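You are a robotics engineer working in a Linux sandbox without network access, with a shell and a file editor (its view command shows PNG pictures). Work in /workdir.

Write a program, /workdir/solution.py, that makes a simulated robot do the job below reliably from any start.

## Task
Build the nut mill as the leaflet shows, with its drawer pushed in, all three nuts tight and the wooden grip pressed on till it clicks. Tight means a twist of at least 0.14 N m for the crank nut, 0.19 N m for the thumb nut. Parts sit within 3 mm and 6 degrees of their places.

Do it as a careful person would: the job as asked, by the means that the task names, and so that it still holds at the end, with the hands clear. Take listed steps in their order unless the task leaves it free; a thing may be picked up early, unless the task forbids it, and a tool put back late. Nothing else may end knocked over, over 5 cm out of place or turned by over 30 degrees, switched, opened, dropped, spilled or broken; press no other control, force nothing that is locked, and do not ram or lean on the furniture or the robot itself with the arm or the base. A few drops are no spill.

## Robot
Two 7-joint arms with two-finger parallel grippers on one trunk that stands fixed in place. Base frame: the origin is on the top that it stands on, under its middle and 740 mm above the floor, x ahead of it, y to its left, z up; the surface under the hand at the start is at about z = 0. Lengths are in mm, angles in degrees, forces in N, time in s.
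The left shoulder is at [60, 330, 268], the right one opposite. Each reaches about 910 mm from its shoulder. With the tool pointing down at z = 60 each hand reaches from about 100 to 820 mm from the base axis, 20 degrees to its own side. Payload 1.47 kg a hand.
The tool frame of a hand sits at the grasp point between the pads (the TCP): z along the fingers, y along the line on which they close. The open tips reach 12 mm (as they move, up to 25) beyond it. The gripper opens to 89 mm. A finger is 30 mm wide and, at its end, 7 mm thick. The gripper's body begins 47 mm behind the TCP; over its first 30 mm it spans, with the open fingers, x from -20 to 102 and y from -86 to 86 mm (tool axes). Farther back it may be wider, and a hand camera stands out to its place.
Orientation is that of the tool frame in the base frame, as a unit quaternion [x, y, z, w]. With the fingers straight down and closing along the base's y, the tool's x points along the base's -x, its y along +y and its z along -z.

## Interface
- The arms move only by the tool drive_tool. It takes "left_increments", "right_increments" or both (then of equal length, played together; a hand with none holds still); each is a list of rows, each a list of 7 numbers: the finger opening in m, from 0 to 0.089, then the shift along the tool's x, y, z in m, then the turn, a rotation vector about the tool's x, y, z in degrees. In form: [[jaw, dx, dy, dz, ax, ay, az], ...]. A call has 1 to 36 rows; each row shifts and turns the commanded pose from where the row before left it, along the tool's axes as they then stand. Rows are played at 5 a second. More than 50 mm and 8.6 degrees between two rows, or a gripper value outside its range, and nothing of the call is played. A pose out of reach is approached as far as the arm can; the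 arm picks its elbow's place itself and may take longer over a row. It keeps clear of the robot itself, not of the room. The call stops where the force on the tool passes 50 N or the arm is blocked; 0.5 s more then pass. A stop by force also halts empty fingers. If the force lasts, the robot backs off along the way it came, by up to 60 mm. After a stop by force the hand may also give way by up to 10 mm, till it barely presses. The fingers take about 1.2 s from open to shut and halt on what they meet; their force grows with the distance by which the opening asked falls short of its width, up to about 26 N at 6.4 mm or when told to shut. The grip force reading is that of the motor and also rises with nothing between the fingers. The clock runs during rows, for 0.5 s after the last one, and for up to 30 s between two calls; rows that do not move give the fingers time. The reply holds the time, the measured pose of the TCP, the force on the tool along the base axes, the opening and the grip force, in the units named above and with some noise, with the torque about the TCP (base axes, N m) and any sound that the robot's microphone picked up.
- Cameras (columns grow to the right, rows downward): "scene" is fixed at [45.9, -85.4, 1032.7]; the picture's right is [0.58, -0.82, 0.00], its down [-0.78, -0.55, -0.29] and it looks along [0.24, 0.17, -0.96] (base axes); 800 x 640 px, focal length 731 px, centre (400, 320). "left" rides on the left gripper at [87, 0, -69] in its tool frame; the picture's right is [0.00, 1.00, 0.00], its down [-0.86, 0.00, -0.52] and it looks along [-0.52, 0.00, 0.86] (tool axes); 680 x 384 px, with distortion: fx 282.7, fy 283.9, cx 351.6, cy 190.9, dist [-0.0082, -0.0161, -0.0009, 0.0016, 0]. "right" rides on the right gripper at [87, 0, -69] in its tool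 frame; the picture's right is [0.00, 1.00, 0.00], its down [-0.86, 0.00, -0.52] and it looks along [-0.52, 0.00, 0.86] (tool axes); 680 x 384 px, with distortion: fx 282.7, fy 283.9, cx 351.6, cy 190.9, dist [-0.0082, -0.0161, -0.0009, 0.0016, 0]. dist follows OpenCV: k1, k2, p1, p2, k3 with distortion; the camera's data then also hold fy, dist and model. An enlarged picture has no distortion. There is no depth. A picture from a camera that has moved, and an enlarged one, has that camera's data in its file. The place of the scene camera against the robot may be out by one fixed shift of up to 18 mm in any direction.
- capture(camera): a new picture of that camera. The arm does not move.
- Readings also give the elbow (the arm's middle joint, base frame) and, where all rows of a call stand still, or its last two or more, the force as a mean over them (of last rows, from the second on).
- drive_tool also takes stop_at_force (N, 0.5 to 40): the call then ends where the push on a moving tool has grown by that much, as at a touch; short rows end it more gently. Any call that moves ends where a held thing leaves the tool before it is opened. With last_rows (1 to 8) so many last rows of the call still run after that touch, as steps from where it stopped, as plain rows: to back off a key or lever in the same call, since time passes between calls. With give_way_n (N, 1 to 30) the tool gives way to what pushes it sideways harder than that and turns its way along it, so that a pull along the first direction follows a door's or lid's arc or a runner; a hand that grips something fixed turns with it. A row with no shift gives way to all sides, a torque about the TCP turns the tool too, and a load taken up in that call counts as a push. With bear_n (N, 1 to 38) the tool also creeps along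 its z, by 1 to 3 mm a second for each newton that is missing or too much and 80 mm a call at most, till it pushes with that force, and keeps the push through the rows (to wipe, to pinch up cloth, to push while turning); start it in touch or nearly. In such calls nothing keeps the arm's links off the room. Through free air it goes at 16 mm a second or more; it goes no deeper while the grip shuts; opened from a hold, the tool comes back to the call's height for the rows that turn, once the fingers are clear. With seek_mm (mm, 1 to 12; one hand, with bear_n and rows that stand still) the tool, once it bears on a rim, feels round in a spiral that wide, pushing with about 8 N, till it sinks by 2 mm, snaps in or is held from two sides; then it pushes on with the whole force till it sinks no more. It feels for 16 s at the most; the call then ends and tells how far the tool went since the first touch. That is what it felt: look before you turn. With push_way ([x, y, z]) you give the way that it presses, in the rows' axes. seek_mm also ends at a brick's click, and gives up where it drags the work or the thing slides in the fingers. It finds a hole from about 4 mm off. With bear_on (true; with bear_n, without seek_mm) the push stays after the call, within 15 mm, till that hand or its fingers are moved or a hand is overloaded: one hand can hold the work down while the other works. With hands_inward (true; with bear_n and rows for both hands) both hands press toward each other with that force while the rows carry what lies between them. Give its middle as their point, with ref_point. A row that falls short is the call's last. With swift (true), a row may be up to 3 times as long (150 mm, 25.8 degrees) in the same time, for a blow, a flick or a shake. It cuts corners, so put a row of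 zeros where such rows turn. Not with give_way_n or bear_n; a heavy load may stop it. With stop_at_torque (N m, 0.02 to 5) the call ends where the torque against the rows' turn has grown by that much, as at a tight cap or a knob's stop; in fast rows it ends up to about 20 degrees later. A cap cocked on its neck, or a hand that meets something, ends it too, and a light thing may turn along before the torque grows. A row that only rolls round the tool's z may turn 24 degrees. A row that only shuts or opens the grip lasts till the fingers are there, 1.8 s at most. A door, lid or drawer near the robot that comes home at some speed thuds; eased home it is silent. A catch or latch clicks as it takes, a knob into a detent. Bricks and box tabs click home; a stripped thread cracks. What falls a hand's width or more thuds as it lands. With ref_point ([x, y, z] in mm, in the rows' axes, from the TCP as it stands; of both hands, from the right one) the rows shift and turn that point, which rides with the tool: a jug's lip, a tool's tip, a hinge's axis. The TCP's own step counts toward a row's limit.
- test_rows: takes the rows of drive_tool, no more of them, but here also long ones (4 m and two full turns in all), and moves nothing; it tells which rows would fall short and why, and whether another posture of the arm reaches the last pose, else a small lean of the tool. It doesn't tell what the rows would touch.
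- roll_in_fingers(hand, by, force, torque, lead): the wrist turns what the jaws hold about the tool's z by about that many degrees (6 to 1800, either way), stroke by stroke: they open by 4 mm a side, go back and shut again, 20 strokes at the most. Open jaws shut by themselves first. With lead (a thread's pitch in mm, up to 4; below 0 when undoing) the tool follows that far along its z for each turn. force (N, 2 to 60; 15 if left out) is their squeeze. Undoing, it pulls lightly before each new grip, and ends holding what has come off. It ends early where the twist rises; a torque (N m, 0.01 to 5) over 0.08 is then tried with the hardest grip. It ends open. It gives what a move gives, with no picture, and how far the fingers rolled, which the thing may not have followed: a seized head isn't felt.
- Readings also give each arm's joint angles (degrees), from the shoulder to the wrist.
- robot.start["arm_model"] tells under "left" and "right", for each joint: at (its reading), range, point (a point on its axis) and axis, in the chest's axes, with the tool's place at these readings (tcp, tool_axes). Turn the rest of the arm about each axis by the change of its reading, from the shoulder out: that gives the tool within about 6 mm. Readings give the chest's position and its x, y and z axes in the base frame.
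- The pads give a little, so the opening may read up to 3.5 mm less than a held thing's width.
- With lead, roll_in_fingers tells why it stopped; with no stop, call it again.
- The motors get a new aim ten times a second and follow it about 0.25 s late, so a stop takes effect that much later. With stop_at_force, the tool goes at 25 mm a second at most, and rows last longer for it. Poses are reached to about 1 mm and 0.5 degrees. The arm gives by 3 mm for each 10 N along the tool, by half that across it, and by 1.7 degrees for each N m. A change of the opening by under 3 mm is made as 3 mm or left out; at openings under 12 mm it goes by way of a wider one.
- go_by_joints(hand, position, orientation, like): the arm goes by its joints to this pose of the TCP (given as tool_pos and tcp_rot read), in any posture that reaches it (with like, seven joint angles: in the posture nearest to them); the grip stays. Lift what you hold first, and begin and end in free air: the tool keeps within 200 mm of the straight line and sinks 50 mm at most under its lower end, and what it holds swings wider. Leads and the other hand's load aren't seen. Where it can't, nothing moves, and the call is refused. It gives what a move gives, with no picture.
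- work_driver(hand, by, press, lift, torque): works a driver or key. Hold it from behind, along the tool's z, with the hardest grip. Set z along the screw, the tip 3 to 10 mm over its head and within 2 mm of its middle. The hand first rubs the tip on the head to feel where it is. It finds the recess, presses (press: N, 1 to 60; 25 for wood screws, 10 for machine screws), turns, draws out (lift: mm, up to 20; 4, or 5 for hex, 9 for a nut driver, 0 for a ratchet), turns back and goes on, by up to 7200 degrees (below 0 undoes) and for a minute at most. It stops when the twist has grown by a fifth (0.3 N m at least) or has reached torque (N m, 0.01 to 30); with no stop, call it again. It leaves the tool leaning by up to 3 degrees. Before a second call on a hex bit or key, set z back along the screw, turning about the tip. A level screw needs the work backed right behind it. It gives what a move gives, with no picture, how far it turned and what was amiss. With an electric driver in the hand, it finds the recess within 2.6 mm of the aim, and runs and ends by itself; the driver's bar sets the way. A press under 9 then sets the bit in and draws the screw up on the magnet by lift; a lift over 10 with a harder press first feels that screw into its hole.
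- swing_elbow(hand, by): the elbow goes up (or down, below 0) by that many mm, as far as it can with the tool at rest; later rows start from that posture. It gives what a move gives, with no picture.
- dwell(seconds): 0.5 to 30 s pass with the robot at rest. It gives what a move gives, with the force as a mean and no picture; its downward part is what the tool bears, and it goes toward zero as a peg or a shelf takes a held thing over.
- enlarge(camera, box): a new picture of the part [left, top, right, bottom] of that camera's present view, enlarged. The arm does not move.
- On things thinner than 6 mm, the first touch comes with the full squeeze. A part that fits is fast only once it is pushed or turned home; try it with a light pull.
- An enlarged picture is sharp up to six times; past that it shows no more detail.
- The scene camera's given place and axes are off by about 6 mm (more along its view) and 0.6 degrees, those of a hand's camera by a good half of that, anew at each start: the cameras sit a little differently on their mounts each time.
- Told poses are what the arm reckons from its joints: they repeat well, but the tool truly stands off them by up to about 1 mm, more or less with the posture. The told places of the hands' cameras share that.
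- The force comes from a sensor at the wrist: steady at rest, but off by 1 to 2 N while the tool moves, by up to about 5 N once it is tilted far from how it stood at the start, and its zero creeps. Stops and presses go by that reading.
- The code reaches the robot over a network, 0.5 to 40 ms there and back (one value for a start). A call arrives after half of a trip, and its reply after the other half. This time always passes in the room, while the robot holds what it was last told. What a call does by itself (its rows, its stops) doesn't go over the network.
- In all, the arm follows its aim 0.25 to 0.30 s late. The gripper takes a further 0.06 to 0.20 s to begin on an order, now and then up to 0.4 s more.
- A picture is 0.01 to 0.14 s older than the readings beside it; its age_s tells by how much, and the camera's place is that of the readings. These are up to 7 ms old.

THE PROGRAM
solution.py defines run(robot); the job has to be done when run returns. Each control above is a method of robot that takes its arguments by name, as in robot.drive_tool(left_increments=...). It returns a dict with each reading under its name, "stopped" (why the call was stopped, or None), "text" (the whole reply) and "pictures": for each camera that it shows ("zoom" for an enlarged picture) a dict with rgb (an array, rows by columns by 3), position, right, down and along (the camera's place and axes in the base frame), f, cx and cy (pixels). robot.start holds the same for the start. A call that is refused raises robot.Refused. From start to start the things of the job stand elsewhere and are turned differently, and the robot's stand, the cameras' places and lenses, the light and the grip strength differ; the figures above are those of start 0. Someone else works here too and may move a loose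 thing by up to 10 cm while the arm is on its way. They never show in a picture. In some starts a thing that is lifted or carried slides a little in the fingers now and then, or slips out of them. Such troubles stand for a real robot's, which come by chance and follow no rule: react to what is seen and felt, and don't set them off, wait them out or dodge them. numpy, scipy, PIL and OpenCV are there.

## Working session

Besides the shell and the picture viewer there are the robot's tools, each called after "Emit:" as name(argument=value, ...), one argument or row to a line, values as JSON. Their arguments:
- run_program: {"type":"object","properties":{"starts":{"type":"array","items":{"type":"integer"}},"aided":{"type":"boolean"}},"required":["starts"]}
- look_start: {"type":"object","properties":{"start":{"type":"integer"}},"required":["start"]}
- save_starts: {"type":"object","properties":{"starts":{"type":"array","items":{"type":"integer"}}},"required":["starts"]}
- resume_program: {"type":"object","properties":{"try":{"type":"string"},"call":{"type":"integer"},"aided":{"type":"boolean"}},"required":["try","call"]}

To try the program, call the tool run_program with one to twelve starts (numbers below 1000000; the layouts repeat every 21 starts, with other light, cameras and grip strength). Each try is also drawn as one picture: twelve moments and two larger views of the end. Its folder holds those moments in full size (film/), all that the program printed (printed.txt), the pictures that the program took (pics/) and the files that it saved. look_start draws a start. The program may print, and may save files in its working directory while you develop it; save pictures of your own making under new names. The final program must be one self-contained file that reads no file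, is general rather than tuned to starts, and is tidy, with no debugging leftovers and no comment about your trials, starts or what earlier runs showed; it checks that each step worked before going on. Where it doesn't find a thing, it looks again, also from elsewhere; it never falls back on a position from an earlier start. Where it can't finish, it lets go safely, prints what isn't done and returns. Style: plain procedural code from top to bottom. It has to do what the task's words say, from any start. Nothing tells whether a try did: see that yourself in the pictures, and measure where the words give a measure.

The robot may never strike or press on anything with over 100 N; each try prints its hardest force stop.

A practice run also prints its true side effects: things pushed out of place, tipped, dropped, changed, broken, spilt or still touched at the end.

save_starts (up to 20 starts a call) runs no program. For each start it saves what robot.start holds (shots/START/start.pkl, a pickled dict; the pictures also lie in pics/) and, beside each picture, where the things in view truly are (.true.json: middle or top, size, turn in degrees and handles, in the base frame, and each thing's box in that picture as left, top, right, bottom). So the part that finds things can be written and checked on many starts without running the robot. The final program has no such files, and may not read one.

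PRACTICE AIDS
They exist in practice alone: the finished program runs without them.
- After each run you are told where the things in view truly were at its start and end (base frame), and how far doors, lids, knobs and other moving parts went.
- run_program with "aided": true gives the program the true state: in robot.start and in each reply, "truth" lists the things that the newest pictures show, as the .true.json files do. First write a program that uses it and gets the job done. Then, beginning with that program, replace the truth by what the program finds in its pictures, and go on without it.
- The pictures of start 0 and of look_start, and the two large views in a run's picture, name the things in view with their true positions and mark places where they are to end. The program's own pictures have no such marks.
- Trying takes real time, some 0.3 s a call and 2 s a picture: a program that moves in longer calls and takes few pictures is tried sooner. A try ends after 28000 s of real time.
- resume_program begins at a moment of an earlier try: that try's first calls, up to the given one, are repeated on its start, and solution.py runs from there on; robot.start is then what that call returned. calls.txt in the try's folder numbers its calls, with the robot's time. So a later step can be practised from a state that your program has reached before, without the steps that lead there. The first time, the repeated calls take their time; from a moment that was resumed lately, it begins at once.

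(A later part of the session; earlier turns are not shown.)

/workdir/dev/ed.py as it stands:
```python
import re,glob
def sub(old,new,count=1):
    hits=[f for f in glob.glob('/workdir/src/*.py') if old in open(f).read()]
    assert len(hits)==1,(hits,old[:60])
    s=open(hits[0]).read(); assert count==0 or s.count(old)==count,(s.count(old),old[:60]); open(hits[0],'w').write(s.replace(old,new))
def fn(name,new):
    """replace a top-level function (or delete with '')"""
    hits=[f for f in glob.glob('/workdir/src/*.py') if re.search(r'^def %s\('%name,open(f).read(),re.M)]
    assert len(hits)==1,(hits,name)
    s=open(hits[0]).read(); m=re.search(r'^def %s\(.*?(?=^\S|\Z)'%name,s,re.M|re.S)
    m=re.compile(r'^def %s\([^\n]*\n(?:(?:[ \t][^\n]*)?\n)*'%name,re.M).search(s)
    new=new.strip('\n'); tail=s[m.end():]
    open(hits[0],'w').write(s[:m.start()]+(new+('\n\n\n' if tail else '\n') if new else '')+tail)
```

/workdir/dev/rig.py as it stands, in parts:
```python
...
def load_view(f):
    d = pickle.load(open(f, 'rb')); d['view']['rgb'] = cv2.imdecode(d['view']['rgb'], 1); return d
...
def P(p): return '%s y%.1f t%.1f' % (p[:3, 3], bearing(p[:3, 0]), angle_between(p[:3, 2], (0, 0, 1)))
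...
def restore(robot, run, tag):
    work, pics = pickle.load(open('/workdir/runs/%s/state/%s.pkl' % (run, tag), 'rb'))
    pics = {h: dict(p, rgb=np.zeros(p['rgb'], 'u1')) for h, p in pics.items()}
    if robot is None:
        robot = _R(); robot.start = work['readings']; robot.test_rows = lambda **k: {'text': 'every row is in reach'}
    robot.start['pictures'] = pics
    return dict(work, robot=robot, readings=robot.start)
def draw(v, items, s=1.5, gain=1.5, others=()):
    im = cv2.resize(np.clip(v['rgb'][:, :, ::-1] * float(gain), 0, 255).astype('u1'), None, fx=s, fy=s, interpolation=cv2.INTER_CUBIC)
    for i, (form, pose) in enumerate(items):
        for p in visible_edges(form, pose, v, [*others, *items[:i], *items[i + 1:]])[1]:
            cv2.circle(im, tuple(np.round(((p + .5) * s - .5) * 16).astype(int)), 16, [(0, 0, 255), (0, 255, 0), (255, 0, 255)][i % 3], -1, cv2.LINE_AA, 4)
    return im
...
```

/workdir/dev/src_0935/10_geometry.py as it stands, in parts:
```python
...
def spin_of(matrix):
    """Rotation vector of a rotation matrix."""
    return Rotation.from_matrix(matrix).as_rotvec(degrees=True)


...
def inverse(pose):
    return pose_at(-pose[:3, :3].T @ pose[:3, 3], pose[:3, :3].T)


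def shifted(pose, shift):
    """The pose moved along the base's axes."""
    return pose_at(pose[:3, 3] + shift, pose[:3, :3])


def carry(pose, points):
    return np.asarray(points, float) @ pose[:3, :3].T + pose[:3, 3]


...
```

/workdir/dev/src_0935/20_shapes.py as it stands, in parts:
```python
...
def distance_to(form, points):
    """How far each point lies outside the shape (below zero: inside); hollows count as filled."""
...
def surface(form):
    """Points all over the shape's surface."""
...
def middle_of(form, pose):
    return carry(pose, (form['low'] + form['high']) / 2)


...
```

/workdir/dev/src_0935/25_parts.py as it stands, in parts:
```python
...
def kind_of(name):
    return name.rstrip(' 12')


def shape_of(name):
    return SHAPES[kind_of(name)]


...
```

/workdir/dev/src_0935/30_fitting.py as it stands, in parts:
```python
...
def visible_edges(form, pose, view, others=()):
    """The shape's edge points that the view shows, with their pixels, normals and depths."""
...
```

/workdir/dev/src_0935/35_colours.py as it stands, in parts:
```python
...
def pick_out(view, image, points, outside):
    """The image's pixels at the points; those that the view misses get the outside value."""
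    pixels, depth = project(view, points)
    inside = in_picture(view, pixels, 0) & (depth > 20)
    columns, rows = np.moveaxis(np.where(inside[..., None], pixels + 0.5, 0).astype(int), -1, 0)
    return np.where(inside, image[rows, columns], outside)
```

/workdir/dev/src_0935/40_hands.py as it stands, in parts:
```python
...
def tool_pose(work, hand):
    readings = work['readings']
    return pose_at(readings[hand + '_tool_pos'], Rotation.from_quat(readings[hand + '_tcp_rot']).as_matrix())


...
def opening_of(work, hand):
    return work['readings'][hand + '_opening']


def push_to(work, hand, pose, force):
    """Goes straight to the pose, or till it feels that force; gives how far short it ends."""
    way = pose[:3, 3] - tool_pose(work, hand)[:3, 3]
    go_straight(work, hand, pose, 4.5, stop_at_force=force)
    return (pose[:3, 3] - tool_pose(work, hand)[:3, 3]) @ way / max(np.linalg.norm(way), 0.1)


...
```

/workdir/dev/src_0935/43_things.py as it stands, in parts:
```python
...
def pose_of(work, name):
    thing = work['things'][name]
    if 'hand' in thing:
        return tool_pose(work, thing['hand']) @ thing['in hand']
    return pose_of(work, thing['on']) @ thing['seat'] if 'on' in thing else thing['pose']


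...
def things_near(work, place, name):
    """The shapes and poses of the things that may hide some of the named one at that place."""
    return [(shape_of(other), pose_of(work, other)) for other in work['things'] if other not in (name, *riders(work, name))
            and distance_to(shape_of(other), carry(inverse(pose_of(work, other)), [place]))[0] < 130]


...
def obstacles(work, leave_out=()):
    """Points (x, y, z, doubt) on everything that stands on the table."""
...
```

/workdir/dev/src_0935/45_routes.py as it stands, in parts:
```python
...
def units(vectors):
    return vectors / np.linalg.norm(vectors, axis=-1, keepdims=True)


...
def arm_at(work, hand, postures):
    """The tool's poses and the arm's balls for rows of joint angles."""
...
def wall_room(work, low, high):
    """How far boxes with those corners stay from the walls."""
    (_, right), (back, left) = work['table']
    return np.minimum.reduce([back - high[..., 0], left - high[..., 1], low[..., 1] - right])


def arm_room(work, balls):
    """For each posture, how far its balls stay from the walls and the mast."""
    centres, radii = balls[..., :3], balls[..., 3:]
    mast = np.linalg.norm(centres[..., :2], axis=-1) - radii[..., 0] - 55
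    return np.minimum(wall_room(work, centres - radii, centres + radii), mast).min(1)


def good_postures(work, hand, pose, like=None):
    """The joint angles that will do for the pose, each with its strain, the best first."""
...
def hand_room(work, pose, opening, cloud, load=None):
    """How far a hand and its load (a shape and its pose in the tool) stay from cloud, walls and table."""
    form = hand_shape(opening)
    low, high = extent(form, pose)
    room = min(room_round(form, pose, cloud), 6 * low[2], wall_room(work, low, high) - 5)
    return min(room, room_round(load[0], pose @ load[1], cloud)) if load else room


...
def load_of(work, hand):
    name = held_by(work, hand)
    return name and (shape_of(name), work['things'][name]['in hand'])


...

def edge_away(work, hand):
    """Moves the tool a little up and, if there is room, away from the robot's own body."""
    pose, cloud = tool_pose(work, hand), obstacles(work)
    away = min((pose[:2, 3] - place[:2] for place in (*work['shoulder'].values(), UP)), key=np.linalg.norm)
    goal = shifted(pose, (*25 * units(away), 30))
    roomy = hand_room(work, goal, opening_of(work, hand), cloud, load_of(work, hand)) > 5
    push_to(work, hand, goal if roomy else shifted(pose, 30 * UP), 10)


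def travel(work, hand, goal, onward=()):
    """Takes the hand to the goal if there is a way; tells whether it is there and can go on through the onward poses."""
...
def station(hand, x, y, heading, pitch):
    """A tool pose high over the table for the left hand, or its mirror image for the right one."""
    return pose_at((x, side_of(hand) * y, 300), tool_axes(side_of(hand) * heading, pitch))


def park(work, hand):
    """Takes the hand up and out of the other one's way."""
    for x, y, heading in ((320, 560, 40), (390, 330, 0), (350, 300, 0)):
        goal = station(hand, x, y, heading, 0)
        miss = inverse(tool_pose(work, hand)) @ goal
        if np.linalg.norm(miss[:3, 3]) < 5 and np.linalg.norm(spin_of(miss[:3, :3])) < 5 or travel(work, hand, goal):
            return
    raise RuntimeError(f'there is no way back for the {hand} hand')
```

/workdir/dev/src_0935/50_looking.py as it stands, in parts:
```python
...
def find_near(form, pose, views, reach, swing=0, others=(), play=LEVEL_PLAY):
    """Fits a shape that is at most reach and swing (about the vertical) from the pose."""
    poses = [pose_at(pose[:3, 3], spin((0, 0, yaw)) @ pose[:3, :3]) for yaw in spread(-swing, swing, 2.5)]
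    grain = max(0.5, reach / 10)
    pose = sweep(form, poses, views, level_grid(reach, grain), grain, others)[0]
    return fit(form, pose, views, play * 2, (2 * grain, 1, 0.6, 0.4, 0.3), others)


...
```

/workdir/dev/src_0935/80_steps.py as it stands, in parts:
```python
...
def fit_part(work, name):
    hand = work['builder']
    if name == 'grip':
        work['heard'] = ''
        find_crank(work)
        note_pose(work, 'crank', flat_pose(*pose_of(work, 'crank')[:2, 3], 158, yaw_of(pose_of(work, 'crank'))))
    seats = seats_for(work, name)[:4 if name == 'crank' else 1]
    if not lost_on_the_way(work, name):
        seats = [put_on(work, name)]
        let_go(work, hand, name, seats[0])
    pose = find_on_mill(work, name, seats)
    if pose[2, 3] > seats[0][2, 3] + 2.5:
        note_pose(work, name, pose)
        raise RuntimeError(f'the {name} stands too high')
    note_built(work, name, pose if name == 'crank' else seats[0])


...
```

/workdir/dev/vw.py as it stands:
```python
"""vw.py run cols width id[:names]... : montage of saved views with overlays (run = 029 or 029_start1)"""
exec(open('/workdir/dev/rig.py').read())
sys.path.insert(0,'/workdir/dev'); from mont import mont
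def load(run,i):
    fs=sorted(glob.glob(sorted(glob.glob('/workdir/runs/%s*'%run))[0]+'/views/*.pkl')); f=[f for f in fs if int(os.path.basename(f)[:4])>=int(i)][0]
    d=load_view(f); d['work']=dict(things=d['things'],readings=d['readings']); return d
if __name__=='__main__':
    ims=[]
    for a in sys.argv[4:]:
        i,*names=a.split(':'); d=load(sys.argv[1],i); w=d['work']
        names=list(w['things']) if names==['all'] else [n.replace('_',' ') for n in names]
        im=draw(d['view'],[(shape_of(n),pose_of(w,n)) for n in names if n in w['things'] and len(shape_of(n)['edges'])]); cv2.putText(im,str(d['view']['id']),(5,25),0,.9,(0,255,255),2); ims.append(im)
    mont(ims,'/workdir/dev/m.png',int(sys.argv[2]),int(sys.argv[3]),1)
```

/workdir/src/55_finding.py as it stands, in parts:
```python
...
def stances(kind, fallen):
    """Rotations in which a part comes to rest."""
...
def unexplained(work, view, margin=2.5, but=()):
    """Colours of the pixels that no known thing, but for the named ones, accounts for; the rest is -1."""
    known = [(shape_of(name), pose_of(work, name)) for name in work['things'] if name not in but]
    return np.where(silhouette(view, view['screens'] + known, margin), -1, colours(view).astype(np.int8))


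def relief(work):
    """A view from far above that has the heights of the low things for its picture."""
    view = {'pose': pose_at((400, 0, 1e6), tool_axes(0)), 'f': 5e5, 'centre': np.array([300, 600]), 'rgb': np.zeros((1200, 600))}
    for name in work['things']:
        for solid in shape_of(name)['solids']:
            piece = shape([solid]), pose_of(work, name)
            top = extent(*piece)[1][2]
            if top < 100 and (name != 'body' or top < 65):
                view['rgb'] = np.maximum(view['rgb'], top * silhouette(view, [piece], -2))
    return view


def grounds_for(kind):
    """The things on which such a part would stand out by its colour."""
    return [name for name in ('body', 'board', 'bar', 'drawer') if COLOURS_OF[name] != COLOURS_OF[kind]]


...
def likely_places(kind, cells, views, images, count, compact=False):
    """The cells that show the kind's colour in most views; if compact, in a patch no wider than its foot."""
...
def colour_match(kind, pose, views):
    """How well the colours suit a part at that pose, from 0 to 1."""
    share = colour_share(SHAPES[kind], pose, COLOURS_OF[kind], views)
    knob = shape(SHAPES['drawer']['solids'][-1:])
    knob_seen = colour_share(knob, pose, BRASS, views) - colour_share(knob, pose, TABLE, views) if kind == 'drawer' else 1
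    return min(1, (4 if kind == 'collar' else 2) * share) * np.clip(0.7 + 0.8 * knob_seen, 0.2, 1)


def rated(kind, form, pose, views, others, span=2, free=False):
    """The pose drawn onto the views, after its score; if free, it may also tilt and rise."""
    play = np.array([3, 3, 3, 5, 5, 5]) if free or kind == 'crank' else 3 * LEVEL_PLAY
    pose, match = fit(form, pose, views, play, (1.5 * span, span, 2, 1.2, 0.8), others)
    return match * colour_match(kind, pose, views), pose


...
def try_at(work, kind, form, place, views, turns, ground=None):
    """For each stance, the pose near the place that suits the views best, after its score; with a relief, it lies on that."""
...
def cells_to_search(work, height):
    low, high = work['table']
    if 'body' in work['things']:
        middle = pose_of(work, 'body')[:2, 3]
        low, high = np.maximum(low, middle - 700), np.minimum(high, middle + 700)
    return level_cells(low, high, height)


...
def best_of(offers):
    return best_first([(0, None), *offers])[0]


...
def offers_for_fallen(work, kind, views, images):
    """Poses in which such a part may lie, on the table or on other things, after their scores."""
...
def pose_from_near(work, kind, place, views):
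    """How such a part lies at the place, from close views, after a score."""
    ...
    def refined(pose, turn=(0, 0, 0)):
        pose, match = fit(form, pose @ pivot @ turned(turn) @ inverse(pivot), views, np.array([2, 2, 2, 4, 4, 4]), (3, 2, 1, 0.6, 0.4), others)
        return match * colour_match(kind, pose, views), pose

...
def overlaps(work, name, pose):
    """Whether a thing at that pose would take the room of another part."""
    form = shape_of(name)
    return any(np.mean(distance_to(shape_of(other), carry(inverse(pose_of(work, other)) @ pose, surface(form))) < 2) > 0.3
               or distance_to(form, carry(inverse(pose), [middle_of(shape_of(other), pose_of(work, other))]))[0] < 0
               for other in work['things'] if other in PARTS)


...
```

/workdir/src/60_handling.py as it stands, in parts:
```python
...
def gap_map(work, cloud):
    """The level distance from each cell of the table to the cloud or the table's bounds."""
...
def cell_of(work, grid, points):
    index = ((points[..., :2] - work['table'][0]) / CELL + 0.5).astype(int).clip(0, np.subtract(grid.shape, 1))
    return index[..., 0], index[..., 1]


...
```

View /workdir/dev/m1.png

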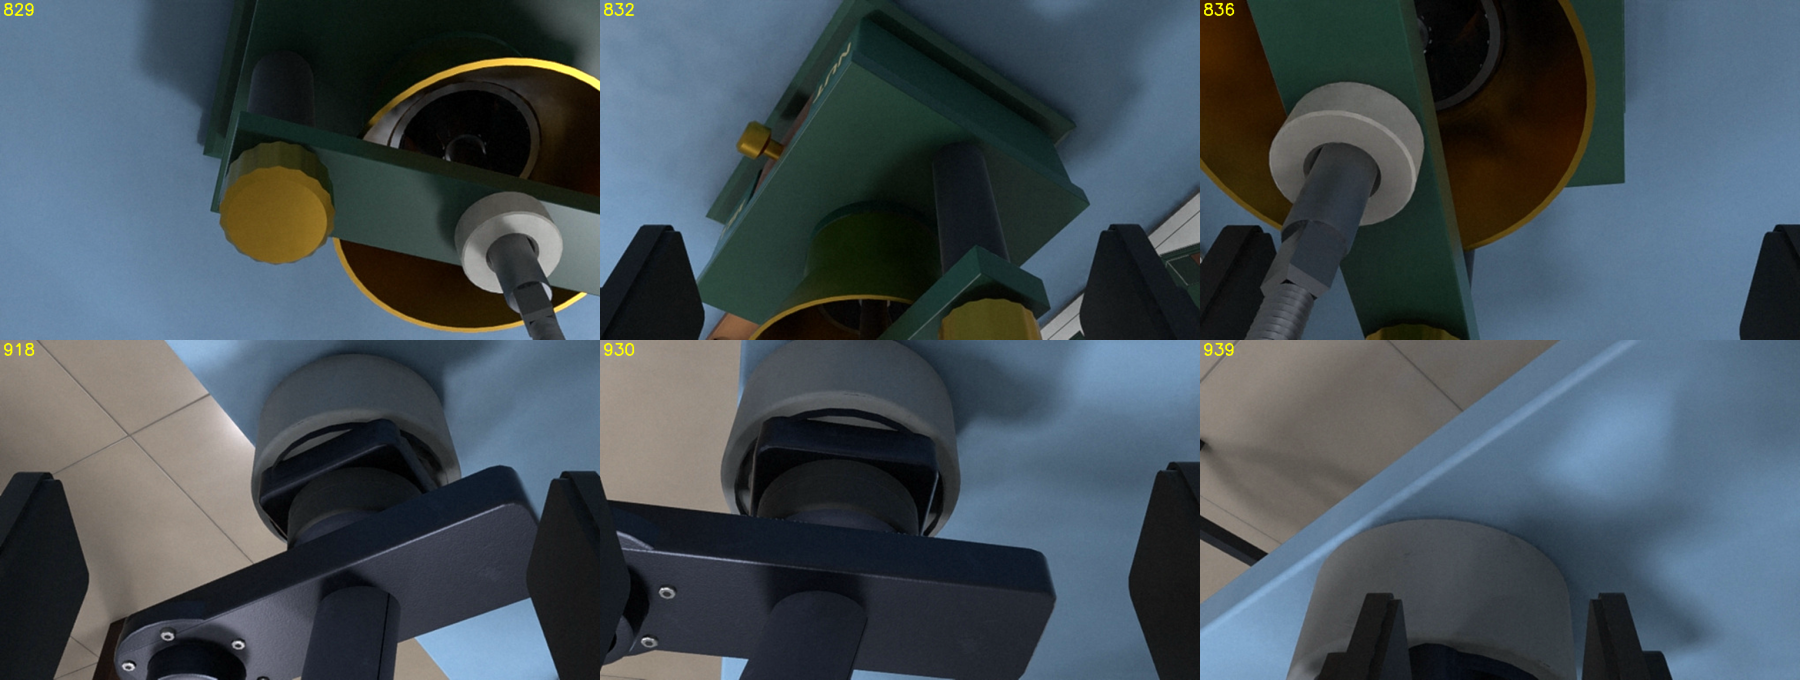

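View /workdir/dev/m.png

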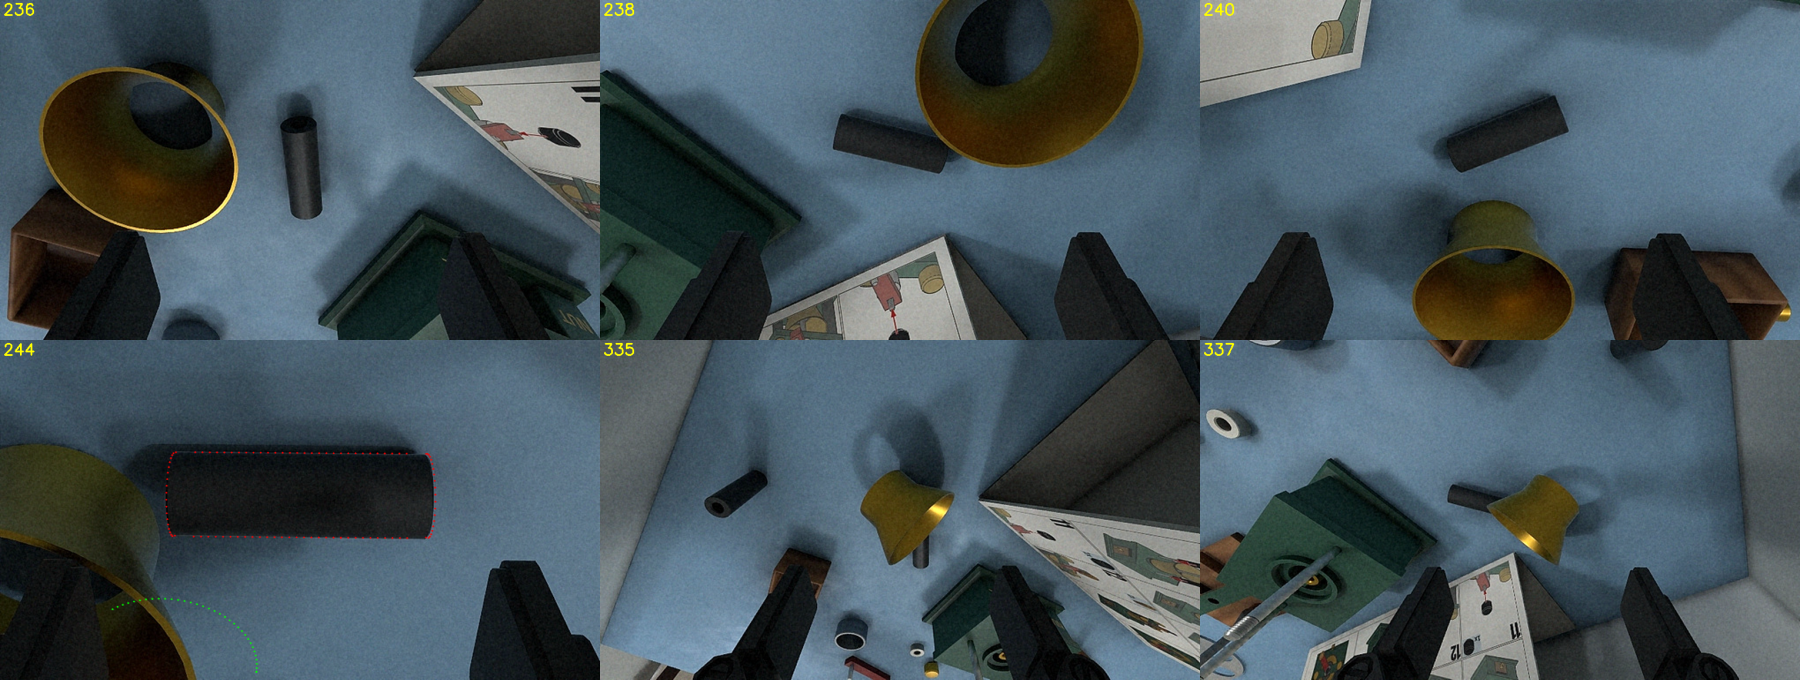

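```bash
cd /workdir; grep -n "hopper" runs/043_start68/log.txt | head; python dev/vw.py 043_start68 3 600 236:hopper:drawer:body 238:hopper:body 240:hopper:drawer; python - <<'E'
import json,glob
for f in sorted(glob.glob('/workdir/shots/5/pics/*.true.json'))[:1]:
    for o in json.load(open(f)) if isinstance(json.load(open(f)),list) else json.load(open(f))['things']:
        if 'hopper' in o['name']: print(o)
E
```

```text
23:   found hopper [452.1 742.3  -0. ] y0.0 t0.0 0.31
44:   still there hopper 0.35 0.43820998477869677
71:   still there hopper 0.00 0.8509309028979289
83:   offers hopper [('0.28', '[496.9 740.1  30. ] y-79.7 t62.4'), ('0.13', '[505.6 713.2   0. ] y0.0 t0.0'), ('0.10', '[506.2 689.5   0. ] y-0.0 t0.0')]
84:   examined hopper [496.9 740.1  30. ] y-79.7 t62.4 3 [('0.48', '[498.1 740.6  21.9] y99.9 t54.8')]
86:   plan [6, 3, 8] to [424.7 517.2   0. ] y156.3 t0.0 blockers ['hopper', 'spacer 2']
87:   measure hopper [497.5 741.   21.9] y100.1 t54.8 moved [-0.6  0.5  0. ] 0.2 score ['0.47']
88:#354 gripped hopper t477 [505.8 701.2  51.1] h102 F [0.1, -0.3, 0.4] op 84.0 cpu231
89:   held hopper [-0.1  0.  -0.1] 0.27
90:   slid? hopper [0.1 0.1 0.1] [-0.1  0.   0.1] ['0.98', '0.99', '0.99', '0.28', '0.28'] true [-0.3  0.4  0.1]
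{'name': 'brass hopper', 'centre': [452.0, 742.0, 26.0], 'size': [85.0, 85.0, 52.0], 'yaw': -64.0, 'tilt': 0, 'foot_top_z': [0.0, 52.0], 'box': [335, 272, 378, 315]}
```

View /workdir/dev/m.png

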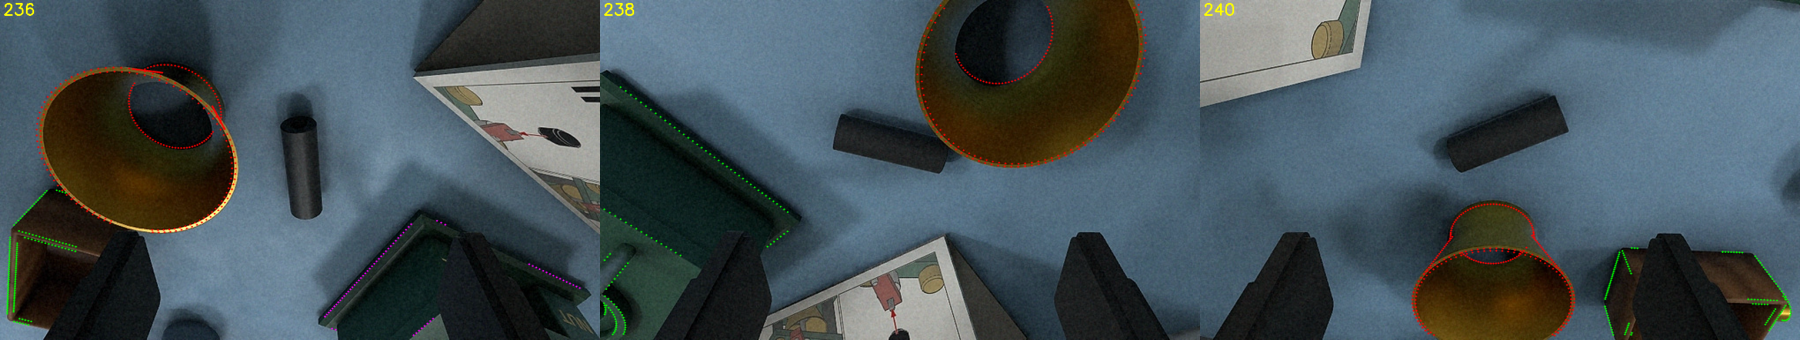

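```bash
cd /workdir; ls runs/043_start68; sed -n 238,250p runs/043_start68/calls.txt | cut -c1-260; python - <<'E'
exec(open('/workdir/dev/rig.py').read())
for i in ('0240','0244'):
    d=load_view('/workdir/runs/043_start68/views/%s.pkl'%i); w=dict(things=d['things'],readings=d['readings']); print(P(tool_pose(w,'left')))
v=d['view']; f=SHAPES['hopper']; p=pose_of(w,'hopper')
q,m=find_near(f,p,[v],70); print(P(p),P(q),m)
E
```

```text
calls.txt
film
film.png
log.txt
pics
printed.txt
solution.py
state
views
238 326.0 s enlarge
239 329.0 s go_by_joints
240 329.0 s enlarge
241 334.1 s go_by_joints
242 334.1 s enlarge
243 353.2 s go_by_joints
244 354.6 s drive_tool
245 354.6 s test_rows
246 354.6 s enlarge
247 355.9 s drive_tool
248 356.9 s drive_tool
249 357.9 s drive_tool
250 358.8 s drive_tool
[487.2 656.3 123. ] y-70.7 t179.9
[473.5 665.4  68.8] y-46.1 t178.7
[451.9 742.7  -0. ] y-0.0 t0.0 [504.2 723.3  -0. ] y0.0 t0.0 0.28839734633674285
```

```bash
cd /workdir; sed -n 312,356p runs/043_start67/log.txt | grep -v '^ *File\|~~\|\^\^\|CHECKPOINT\|still there' | cut -c1-200; python - <<'E'
exec(open('/workdir/dev/rig.py').read())
w=restore(None,'043_start68','mishap484')
fs=sorted(glob.glob('/workdir/runs/043_start68/views/*.pkl'))
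for f in fs:
    i=int(os.path.basename(f)[:4])
    if 380<i<430:
        d=load_view(f); t=tool_pose(dict(readings=d['readings']),'left'); print(i,P(t))
        for z in (59.1,71.1):
            p=shifted(t,(0,0,z-t[2,3])); g=good_postures(w,'left',p)
            if g: print('  ',z,g[0][0],(arm_at(w,'left',[g[0][0]])[1][0]@[0,0,1,-1]))
E
```

```text
#1140 rolled [ -4.7 -22.7 -21.4 142.6  -9.4  59.9 -63.5] t1893 [368.5 491.7 198.8] h-44 F [-0.2, -0.4, -0.8] op 32.8 cpu204
   #1143 roll_in_fingers: stopped: the twist at the wrist rose to the torque asked for
#1143 rolled [ -9.6 -22.6 -16.8 143.2  -8.1  59.1 -35.6] t1922 [366.9 492.9 198.5] h-15 F [-0.5, -0.8, -0.6] op 32.8 cpu204
   seated crank nut [-0.1 -0.5 -3.4] tilt 0.0 0.38 1.00
STEP grip 1153 MB 289
   crank [366.1 492.4 157.2] y-108.0 t0.3 0.53
   measure grip [196.  114.7   9.5] y-17.3 t82.0 moved [ 2.1  1.4 -0. ] 0.3 score ['0.58']
#1168 gripped grip t1956 [219.5 107.8  28.7] h-17 F [-0.6, -0.7, -0.8] op 25.5 cpu208
   held grip [-0.  -0.2 -0. ] 0.38
   refused left [327.8 424.8 324. ] y-19.0 t98.4 [ -54.5  -69.2  -18.2  177.3   68.9   71.9 -106.6] it found no way there; nothing moved
   test_rows: left hand would fall short: row 1, 2 (row 1: joint 2, 4 at its end (1 is at the shoulder); short by 22.0 mm and 0.0 degrees; another posture of the arm reaches the last pose)
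   peek [39.1 -0.5 -6.1]
   aim pin [364.6 490.4 158. ] y-108.0 t0.0 moved [-1.5 -2.  -0. ] 0.0 0.77
   slid? grip [-0.7 -0.1  0.6] [-0.  -0.2 -0.2] ['1.05', '1.12', '1.12', '1.04', '1.04'] true [-1.5  1.4  0.9]
#1190 down grip short -1.4 t1984 [350.9 407.4 195.6] h131 F [-0.8, -1.1, 1.1] op 25.5 cpu210
   seated grip [-1.4 -1.4  3.1] tilt 0.0 0.36 1.00
MISHAP the grip stands too high
STEP make_safe 1193 MB 289
STEP survey 1193 MB 289
STEP grip 1274 MB 289
   crank [366.  488.7 158. ] y-111.6 t6.1 0.43
   measure grip [345.  418.3 172.1] y132.0 t0.0 moved [-0.3  0.7 -0. ] 0.0 score ['0.34']
#1292 gripped grip t2054 [344.  418.3 216.7] h-4 F [-0.7, -0.4, -0.3] op 25.5 cpu221
   held grip [ 0. -0. -0.] 0.03
   peek [-60.4  -0.5  -5.7]
   aim pin [367.7 490.6 158. ] y-111.6 t0.0 moved [1.7 1.9 0. ] 0.0 0.69
   slid? grip [ 0.7 -1.   2.1] [-0.2 -6.  -0. ] ['0.06', '-0.31', '-0.38', '0.19', '-0.03'] true [-3.4 -0.2  5.2]
#1306 down grip short 1.6 t2067 [337.4 418.1 217.9] h24 F [-0.1, 1.9, -0.5] op 25.5 cpu222
   seated grip [-0.2  0.5  0. ] tilt 0.0 0.37 1.00
STEP press_grip 1309 MB 289
   crank [366.2 492.  158. ] y-111.3 t0.1 0.50
#1317 turned 20 t2083 [364.7 415.3 215.1] h15 F [-0.6, -0.9, -0.5] op 25.2 cpu225
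   crank [367.7 493.5 158. ] y-96.2 t6.1 0.26
#1332 fork short 0.7 t2108 [354.7 405.5 181.8] h-21 F [0.6, -0.3, 0.2] op 66.4 cpu228
   #1333 drive_tool: heard: snap
#1334 pinched t2116 [354.9 406.2 181.4] h-21 F [0.4, -0.9, 0.1] op 50.4 cpu228
STEP point_crank 1347 MB 289
   crank [366.4 492.  157.9] y-93.3 t0.4 0.71
395 [199.5 664.8  76.9] y43.9 t105.8
   59.1 [-111.1   57.5    8.6  161.3  -53.9  -89.2  -36.7] [323.5 323.2 321.5 240.1 178.5 126.7  56.3   0.4]
   71.1 [-113.7   54.6   10.4  163.2  -54.1  -87.1  -36.7] [337.3 335.9 333.3 252.8 192.  139.9  69.   12.4]
406 [163.3 628.9  76.4] y13.9 t105.7
   59.1 [-104.9   53.9  -14.5  142.3  -97.   -83.7  -17.2] [341.5 357.6 370.7 290.7 208.8 138.7  56.5 -11.5]
   71.1 [-166.5   23.4   50.2  157.4   69.8   59.4 -167.2] [465.6 456.3 446.6 400.1 351.8 291.8 209.6 141.6]
422 [323.6 654.3  75. ] y14.8 t105.1
   59.1 [-84.   52.9  -0.9 144.1 -66.7 -81.9 -15.7] [344.9 351.5 356.1 278.4 204.4 137.2  54.2 -14.7]
   71.1 [-87.6  50.2   1.9 145.7 -67.9 -79.1 -15.7] [357.2 362.  364.9 288.8 216.7 149.9  66.6  -2.7]
```

```bash
cd /workdir; python - <<'E'
import sys; sys.path.insert(0,'/workdir/dev')
from ed import *
sub('''    """For each posture, how far its balls stay from the walls and the mast."""''','''    """For each posture, how far its balls stay from the walls and the mast; they may come nearer to the table."""''')
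sub("""    return np.minimum(wall_room(work, centres - radii, centres + radii), mast).min(1)""",
"""    return np.minimum.reduce([wall_room(work, centres - radii, centres + radii), mast, 4 * (centres - radii)[..., 2] - 16]).min(1)""")
fn('edge_away','''def edge_away(work, hand):
    """Moves the tool a little up and, if there is room, away from the robot's own body."""
    pose, cloud = tool_pose(work, hand), obstacles(work)
    ways = pose[:2, 3] - np.array([*work['shoulder'].values(), UP])[:, :2]
    lift = 30 * (pose[2, 3] < 220)
    goal = shifted(pose, (*30 * units((ways / np.linalg.norm(ways, axis=1, keepdims=True) ** 3).sum(0)), lift))
    roomy = hand_room(work, goal, opening_of(work, hand), cloud, load_of(work, hand)) > 5
    push_to(work, hand, goal if roomy else shifted(pose, 30 * UP), 10)
''')
fn('park','''def park(work, hand):
    """Takes the hand up and out of the other one's way."""
    for _ in range(4):
        for x, y, heading in ((320, 560, 40), (390, 330, 0), (350, 300, 0)):
            goal = station(hand, x, y, heading, 0)
            miss = inverse(tool_pose(work, hand)) @ goal
            if np.linalg.norm(miss[:3, 3]) < 5 and np.linalg.norm(spin_of(miss[:3, :3])) < 5 or travel(work, hand, goal):
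                return
        edge_away(work, hand)
    raise RuntimeError(f'there is no way back for the {hand} hand')
''')
sub("""    if pose[2, 3] > seats[0][2, 3] + 2.5:""","""    if pose[2, 3] > seats[0][2, 3] + (9 if name == 'grip' else 2.5):""")
sub("""            if top < 100 and (name != 'body' or top < 65):""","""            if top < (65 if name in ('body', 'mast') else 100):""")
sub('''def rated(kind, form, pose, views, others, span=2, free=False):''','''def exposure(form, pose, views, others):
    """How far the other things leave the shape in sight, from 0 to 1; a few edges alone may fit by chance."""
    shown, whole = (sum(len(visible_edges(form, pose, view, some)[0]) for view in views) for some in (others, ()))
    return min(1, 1.6 * shown / (whole + 1))


def rated(kind, form, pose, views, others, span=2, free=False):''')
sub("""    pose, match = fit(form, pose, views, play, (1.5 * span, span, 2, 1.2, 0.8), others)
    return match * colour_match(kind, pose, views), pose""","""    pose, match = fit(form, pose, views, play, (1.5 * span, span, 2, 1.2, 0.8), others)
    return match * colour_match(kind, pose, views) * (exposure(form, pose, views, others) if free else 1), pose""")
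sub("""(3, 2, 1, 0.6, 0.4), others)
        return match * colour_match(kind, pose, views), pose""","""(3, 2, 1, 0.6, 0.4), others)
        return match * colour_match(kind, pose, views) * exposure(form, pose, views, others), pose""")
E
cat > dev/t23.py <<'E'
"""t23.py RUN TAG name x y z ids.. : replay a close examination"""
exec(open('/workdir/dev/rig.py').read())
def log(*a): print(*a)
run,tag,name=sys.argv[1:4]; at=np.array(list(map(float,sys.argv[4:7]))); kind=kind_of(name)
w=restore(None,run,tag); w['things'].pop(name,None)
V=[load_view('/workdir/runs/%s/views/%04d.pkl'%(run,int(i)))['view'] for i in sys.argv[7:]]
s,p=pose_from_near(w,kind,at,V); o=things_near(w,at,None)
print('%.2f'%s,s and P(p), s and (colour_match(kind,p,V),exposure(SHAPES[kind],p,V,o),[len(visible_edges(SHAPES[kind],p,v,o)[0]) for v in V]))
cv2.imwrite('/workdir/dev/m.png',np.hstack([draw(v,[(SHAPES[kind],p)],0.9,others=o) for v in V]))
E
python dev/t23.py 043_start69 mishap836 collar 446 329 77 829 832 836; python dev/t23.py 043_start69 mishap939 collar -27 57 11 918 930; python dev/t22.py 043_start69 mishap836 745 826 collar 650 50
```

```text
0.13 [442.8 330.9  67. ] y0.3 t14.2 (np.float64(1.0), 0.6295081967213115, [45, 0, 3])
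0.36 [-28.1  42.7   9.9] y-160.0 t61.0 (np.float64(1.0), 1, [105, 70])
12 views
places [array([400. , -47.6,   8. ]), array([530. , -42.6,   8. ]), array([-55. , 242.4,   8. ]), array([ 400. , -122.6,    8. ]), array([465. , -12.6,   8. ]), array([ 530. , -127.6,    8. ]), array([ 465. , -157.6,    8. ]), array([ 90. , 822.4,   8. ])]
0.31 [375.1 412.8  76.6] y165.6 t90.9 [382.4 410.9  76.5]
0.24 [378.7 370.7  76.8] y-17.0 t92.5 [371.7 373.2  76.5]
0.18 [400.  -44.   12.9] y-29.6 t97.2 [393.3 -40.7  11.9]
0.12 [375.2 406.3  63.1] y0.0 t0.2 [375.2 406.3  70.6]
0.11 [ 547.6 -128.5   12.8] y154.6 t89.5 [ 541.1 -124.8   12.9]
0.11 [ 395.7 -111.2   13.2] y11.0 t90.1 [ 388.5 -113.2   13.1]
0.10 [554.6 -54.   13.1] y-163.3 t88.7 [547.3 -55.5  13.3]
0.09 [-57.9 245.2  13.7] y89.0 t90.4 [-58.1 237.7  13.7]
0.09 [ 446.4 -167.    13.1] y-59.8 t91.0 [ 442.7 -160.6   13. ]
0.08 [467.4 -23.9  -0.3] y-0.0 t1.2 [467.5 -23.8   7.2]
0.06 [373.1 138.4  20.5] y178.3 t86.5 [365.7 138.7  20.9]
0.05 [358.4 342.7  94.3] y88.0 t90.2 [364.3 338.   94.3]
0.05 [ 92.2 828.4  15.1] y-80.5 t89.6 [ 92.2 820.9  15.1]
```

```bash
cd /workdir; cp dev/m.png dev/m1.png; python dev/t23.py 043_start69 mishap939 collar -27 57 11 918 930
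```

```text
0.36 [-28.1  42.7   9.9] y-160.0 t61.0 (np.float64(1.0), 1, [105, 70])
```

View /workdir/dev/m1.png

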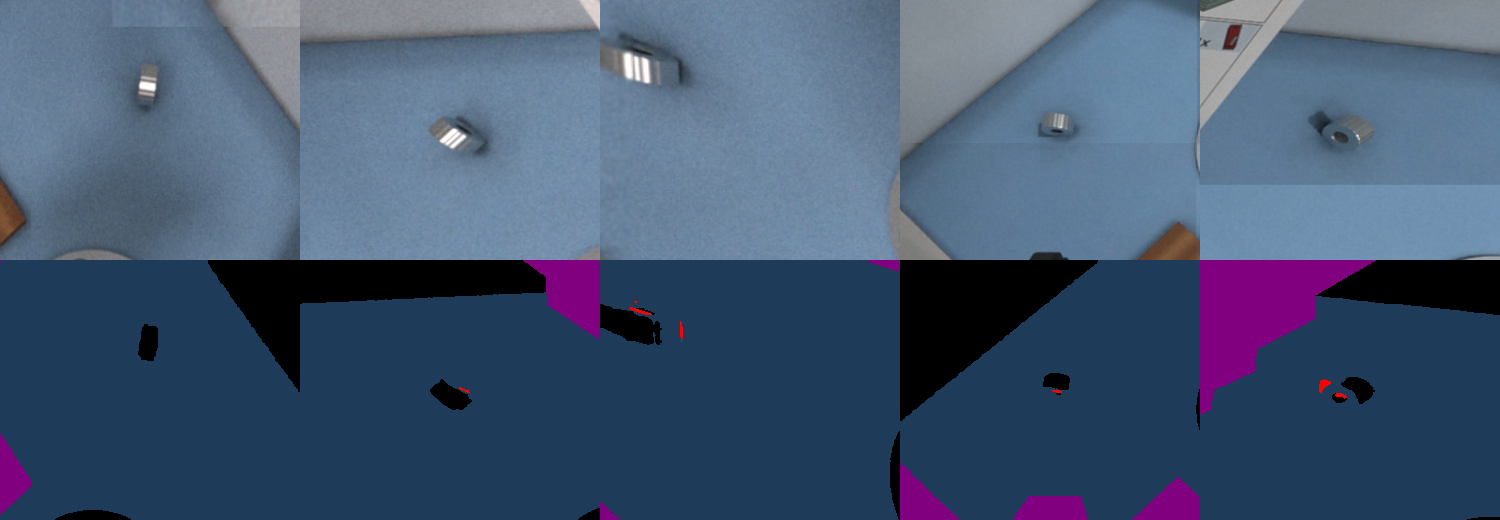

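View /workdir/dev/m.png

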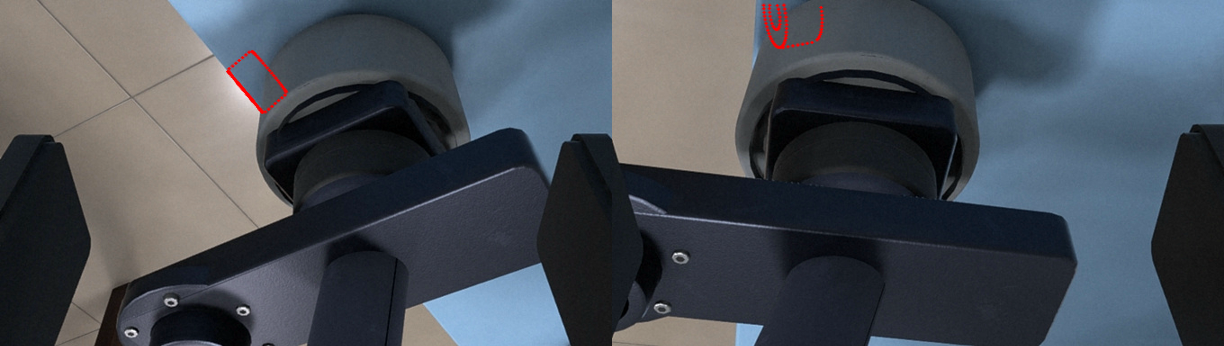

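```bash
cd /workdir; python - <<'E'
import sys; sys.path.insert(0,'/workdir/dev')
from ed import *
fn('offers_for_fallen','''def offers_for_fallen(work, kind, views, images):
    """Poses in which such a part may lie after their scores: where the table used to be bare, elsewhere on it, and on other things."""
    ground, cells = relief(work), cells_to_search(work, 8)
    heights = pick_out(ground, ground['rgb'], cells, 0)
    bare = gap_map(work, work['first clutter'])[cell_of(work, cells)] > 7
    raised = [unexplained(work, view, but=grounds_for(kind)) for view in views]
    places = []
    for where, z, pictures, count in ((bare, 0, images, 6), (~bare, 0, images, 4), (heights > 0, heights, raised, 5)):
        places += likely_places(kind, cells + np.where(where, z, 1e4)[..., None] * UP, views, pictures, count)
    return [best_of(try_at(work, kind, SHAPES[kind], place - 8 * UP, views, stances(kind, True), ground)) for place in places]
''')
fn('overlaps','''def overlaps(work, name, pose):
    """Whether a part at that pose would take the room of another thing."""
    form = shape_of(name)
    for other in work['things']:
        gaps = distance_to(shape_of(other), carry(inverse(pose_of(work, other)) @ pose, surface(form)))
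        middle = carry(inverse(pose), [middle_of(shape_of(other), pose_of(work, other))])
        if np.mean(gaps < (2 if other in PARTS else -3)) > 0.3 or other in PARTS and distance_to(form, middle)[0] < 0:
            return True
    return False
''')
E
grep -n "cell_of\|gap_map" src/*.py; cat src/20_shapes.py | sed -n 1,142p | grep -n "def distance_to" -A22
```

```text
src/55_finding.py:182:    bare = gap_map(work, work['first clutter'])[cell_of(work, cells)] > 7
src/60_handling.py:208:def gap_map(work, cloud):
src/60_handling.py:213:    free[cell_of(work, free, cloud)] = 0
src/60_handling.py:217:def cell_of(work, grid, points):
src/60_handling.py:226:    room, tall = (gap_map(work, some)[cell_of(work, cells[..., 0], cells)] for some in (cloud, cloud[cloud[:, 2] > 100]))
src/70_siting.py:74:    low, middle, high = (gap_map(work, cloud[cloud[:, 2] >= z]) for z in (0, 125, 210))
src/70_siting.py:83:        return grid[cell_of(work, grid, spots(mills, points))].min(1)
src/70_siting.py:158:    gaps = gap_map(work, area)
src/70_siting.py:160:            if gaps[cell_of(work, gaps, carry(pose_of(work, name), surface(shape_of(name))))].min() < margin]
92:def distance_to(form, points):
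93-    """How far each point lies outside the shape (below zero: inside); hollows count as filled."""
94-    nearest = np.full(len(points), np.inf)
95-    for solid in form['solids']:
96-        beyond = np.maximum(solid['low'] - points, points - solid['high'])
97-        if 'outer' in solid:
98-            radius = np.interp(points[:, 2], solid['outer'][:, 1], solid['outer'][:, 0])
99-            beyond = np.c_[np.linalg.norm(points[:, :2] - solid['axis'], axis=1) - radius, beyond[:, 2]]
100-        nearest = np.minimum(nearest, np.linalg.norm(beyond.clip(0), axis=1) + beyond.max(1).clip(max=0))
101-    return nearest
102-
103-
104-def spread(low, high, step):
105-    return np.linspace(low, high, int(np.ceil((high - low) / step)) + 1)
106-
107-
108-def surface(form):
109-    """Points all over the shape's surface."""
110-    if 'surface' not in form:
111-        points = []
112-        for solid in form['solids']:
113-            if 'outer' in solid:
114-                for z in np.union1d(spread(solid['low'][2], solid['high'][2], 4), solid['outer'][:, 1]):
```

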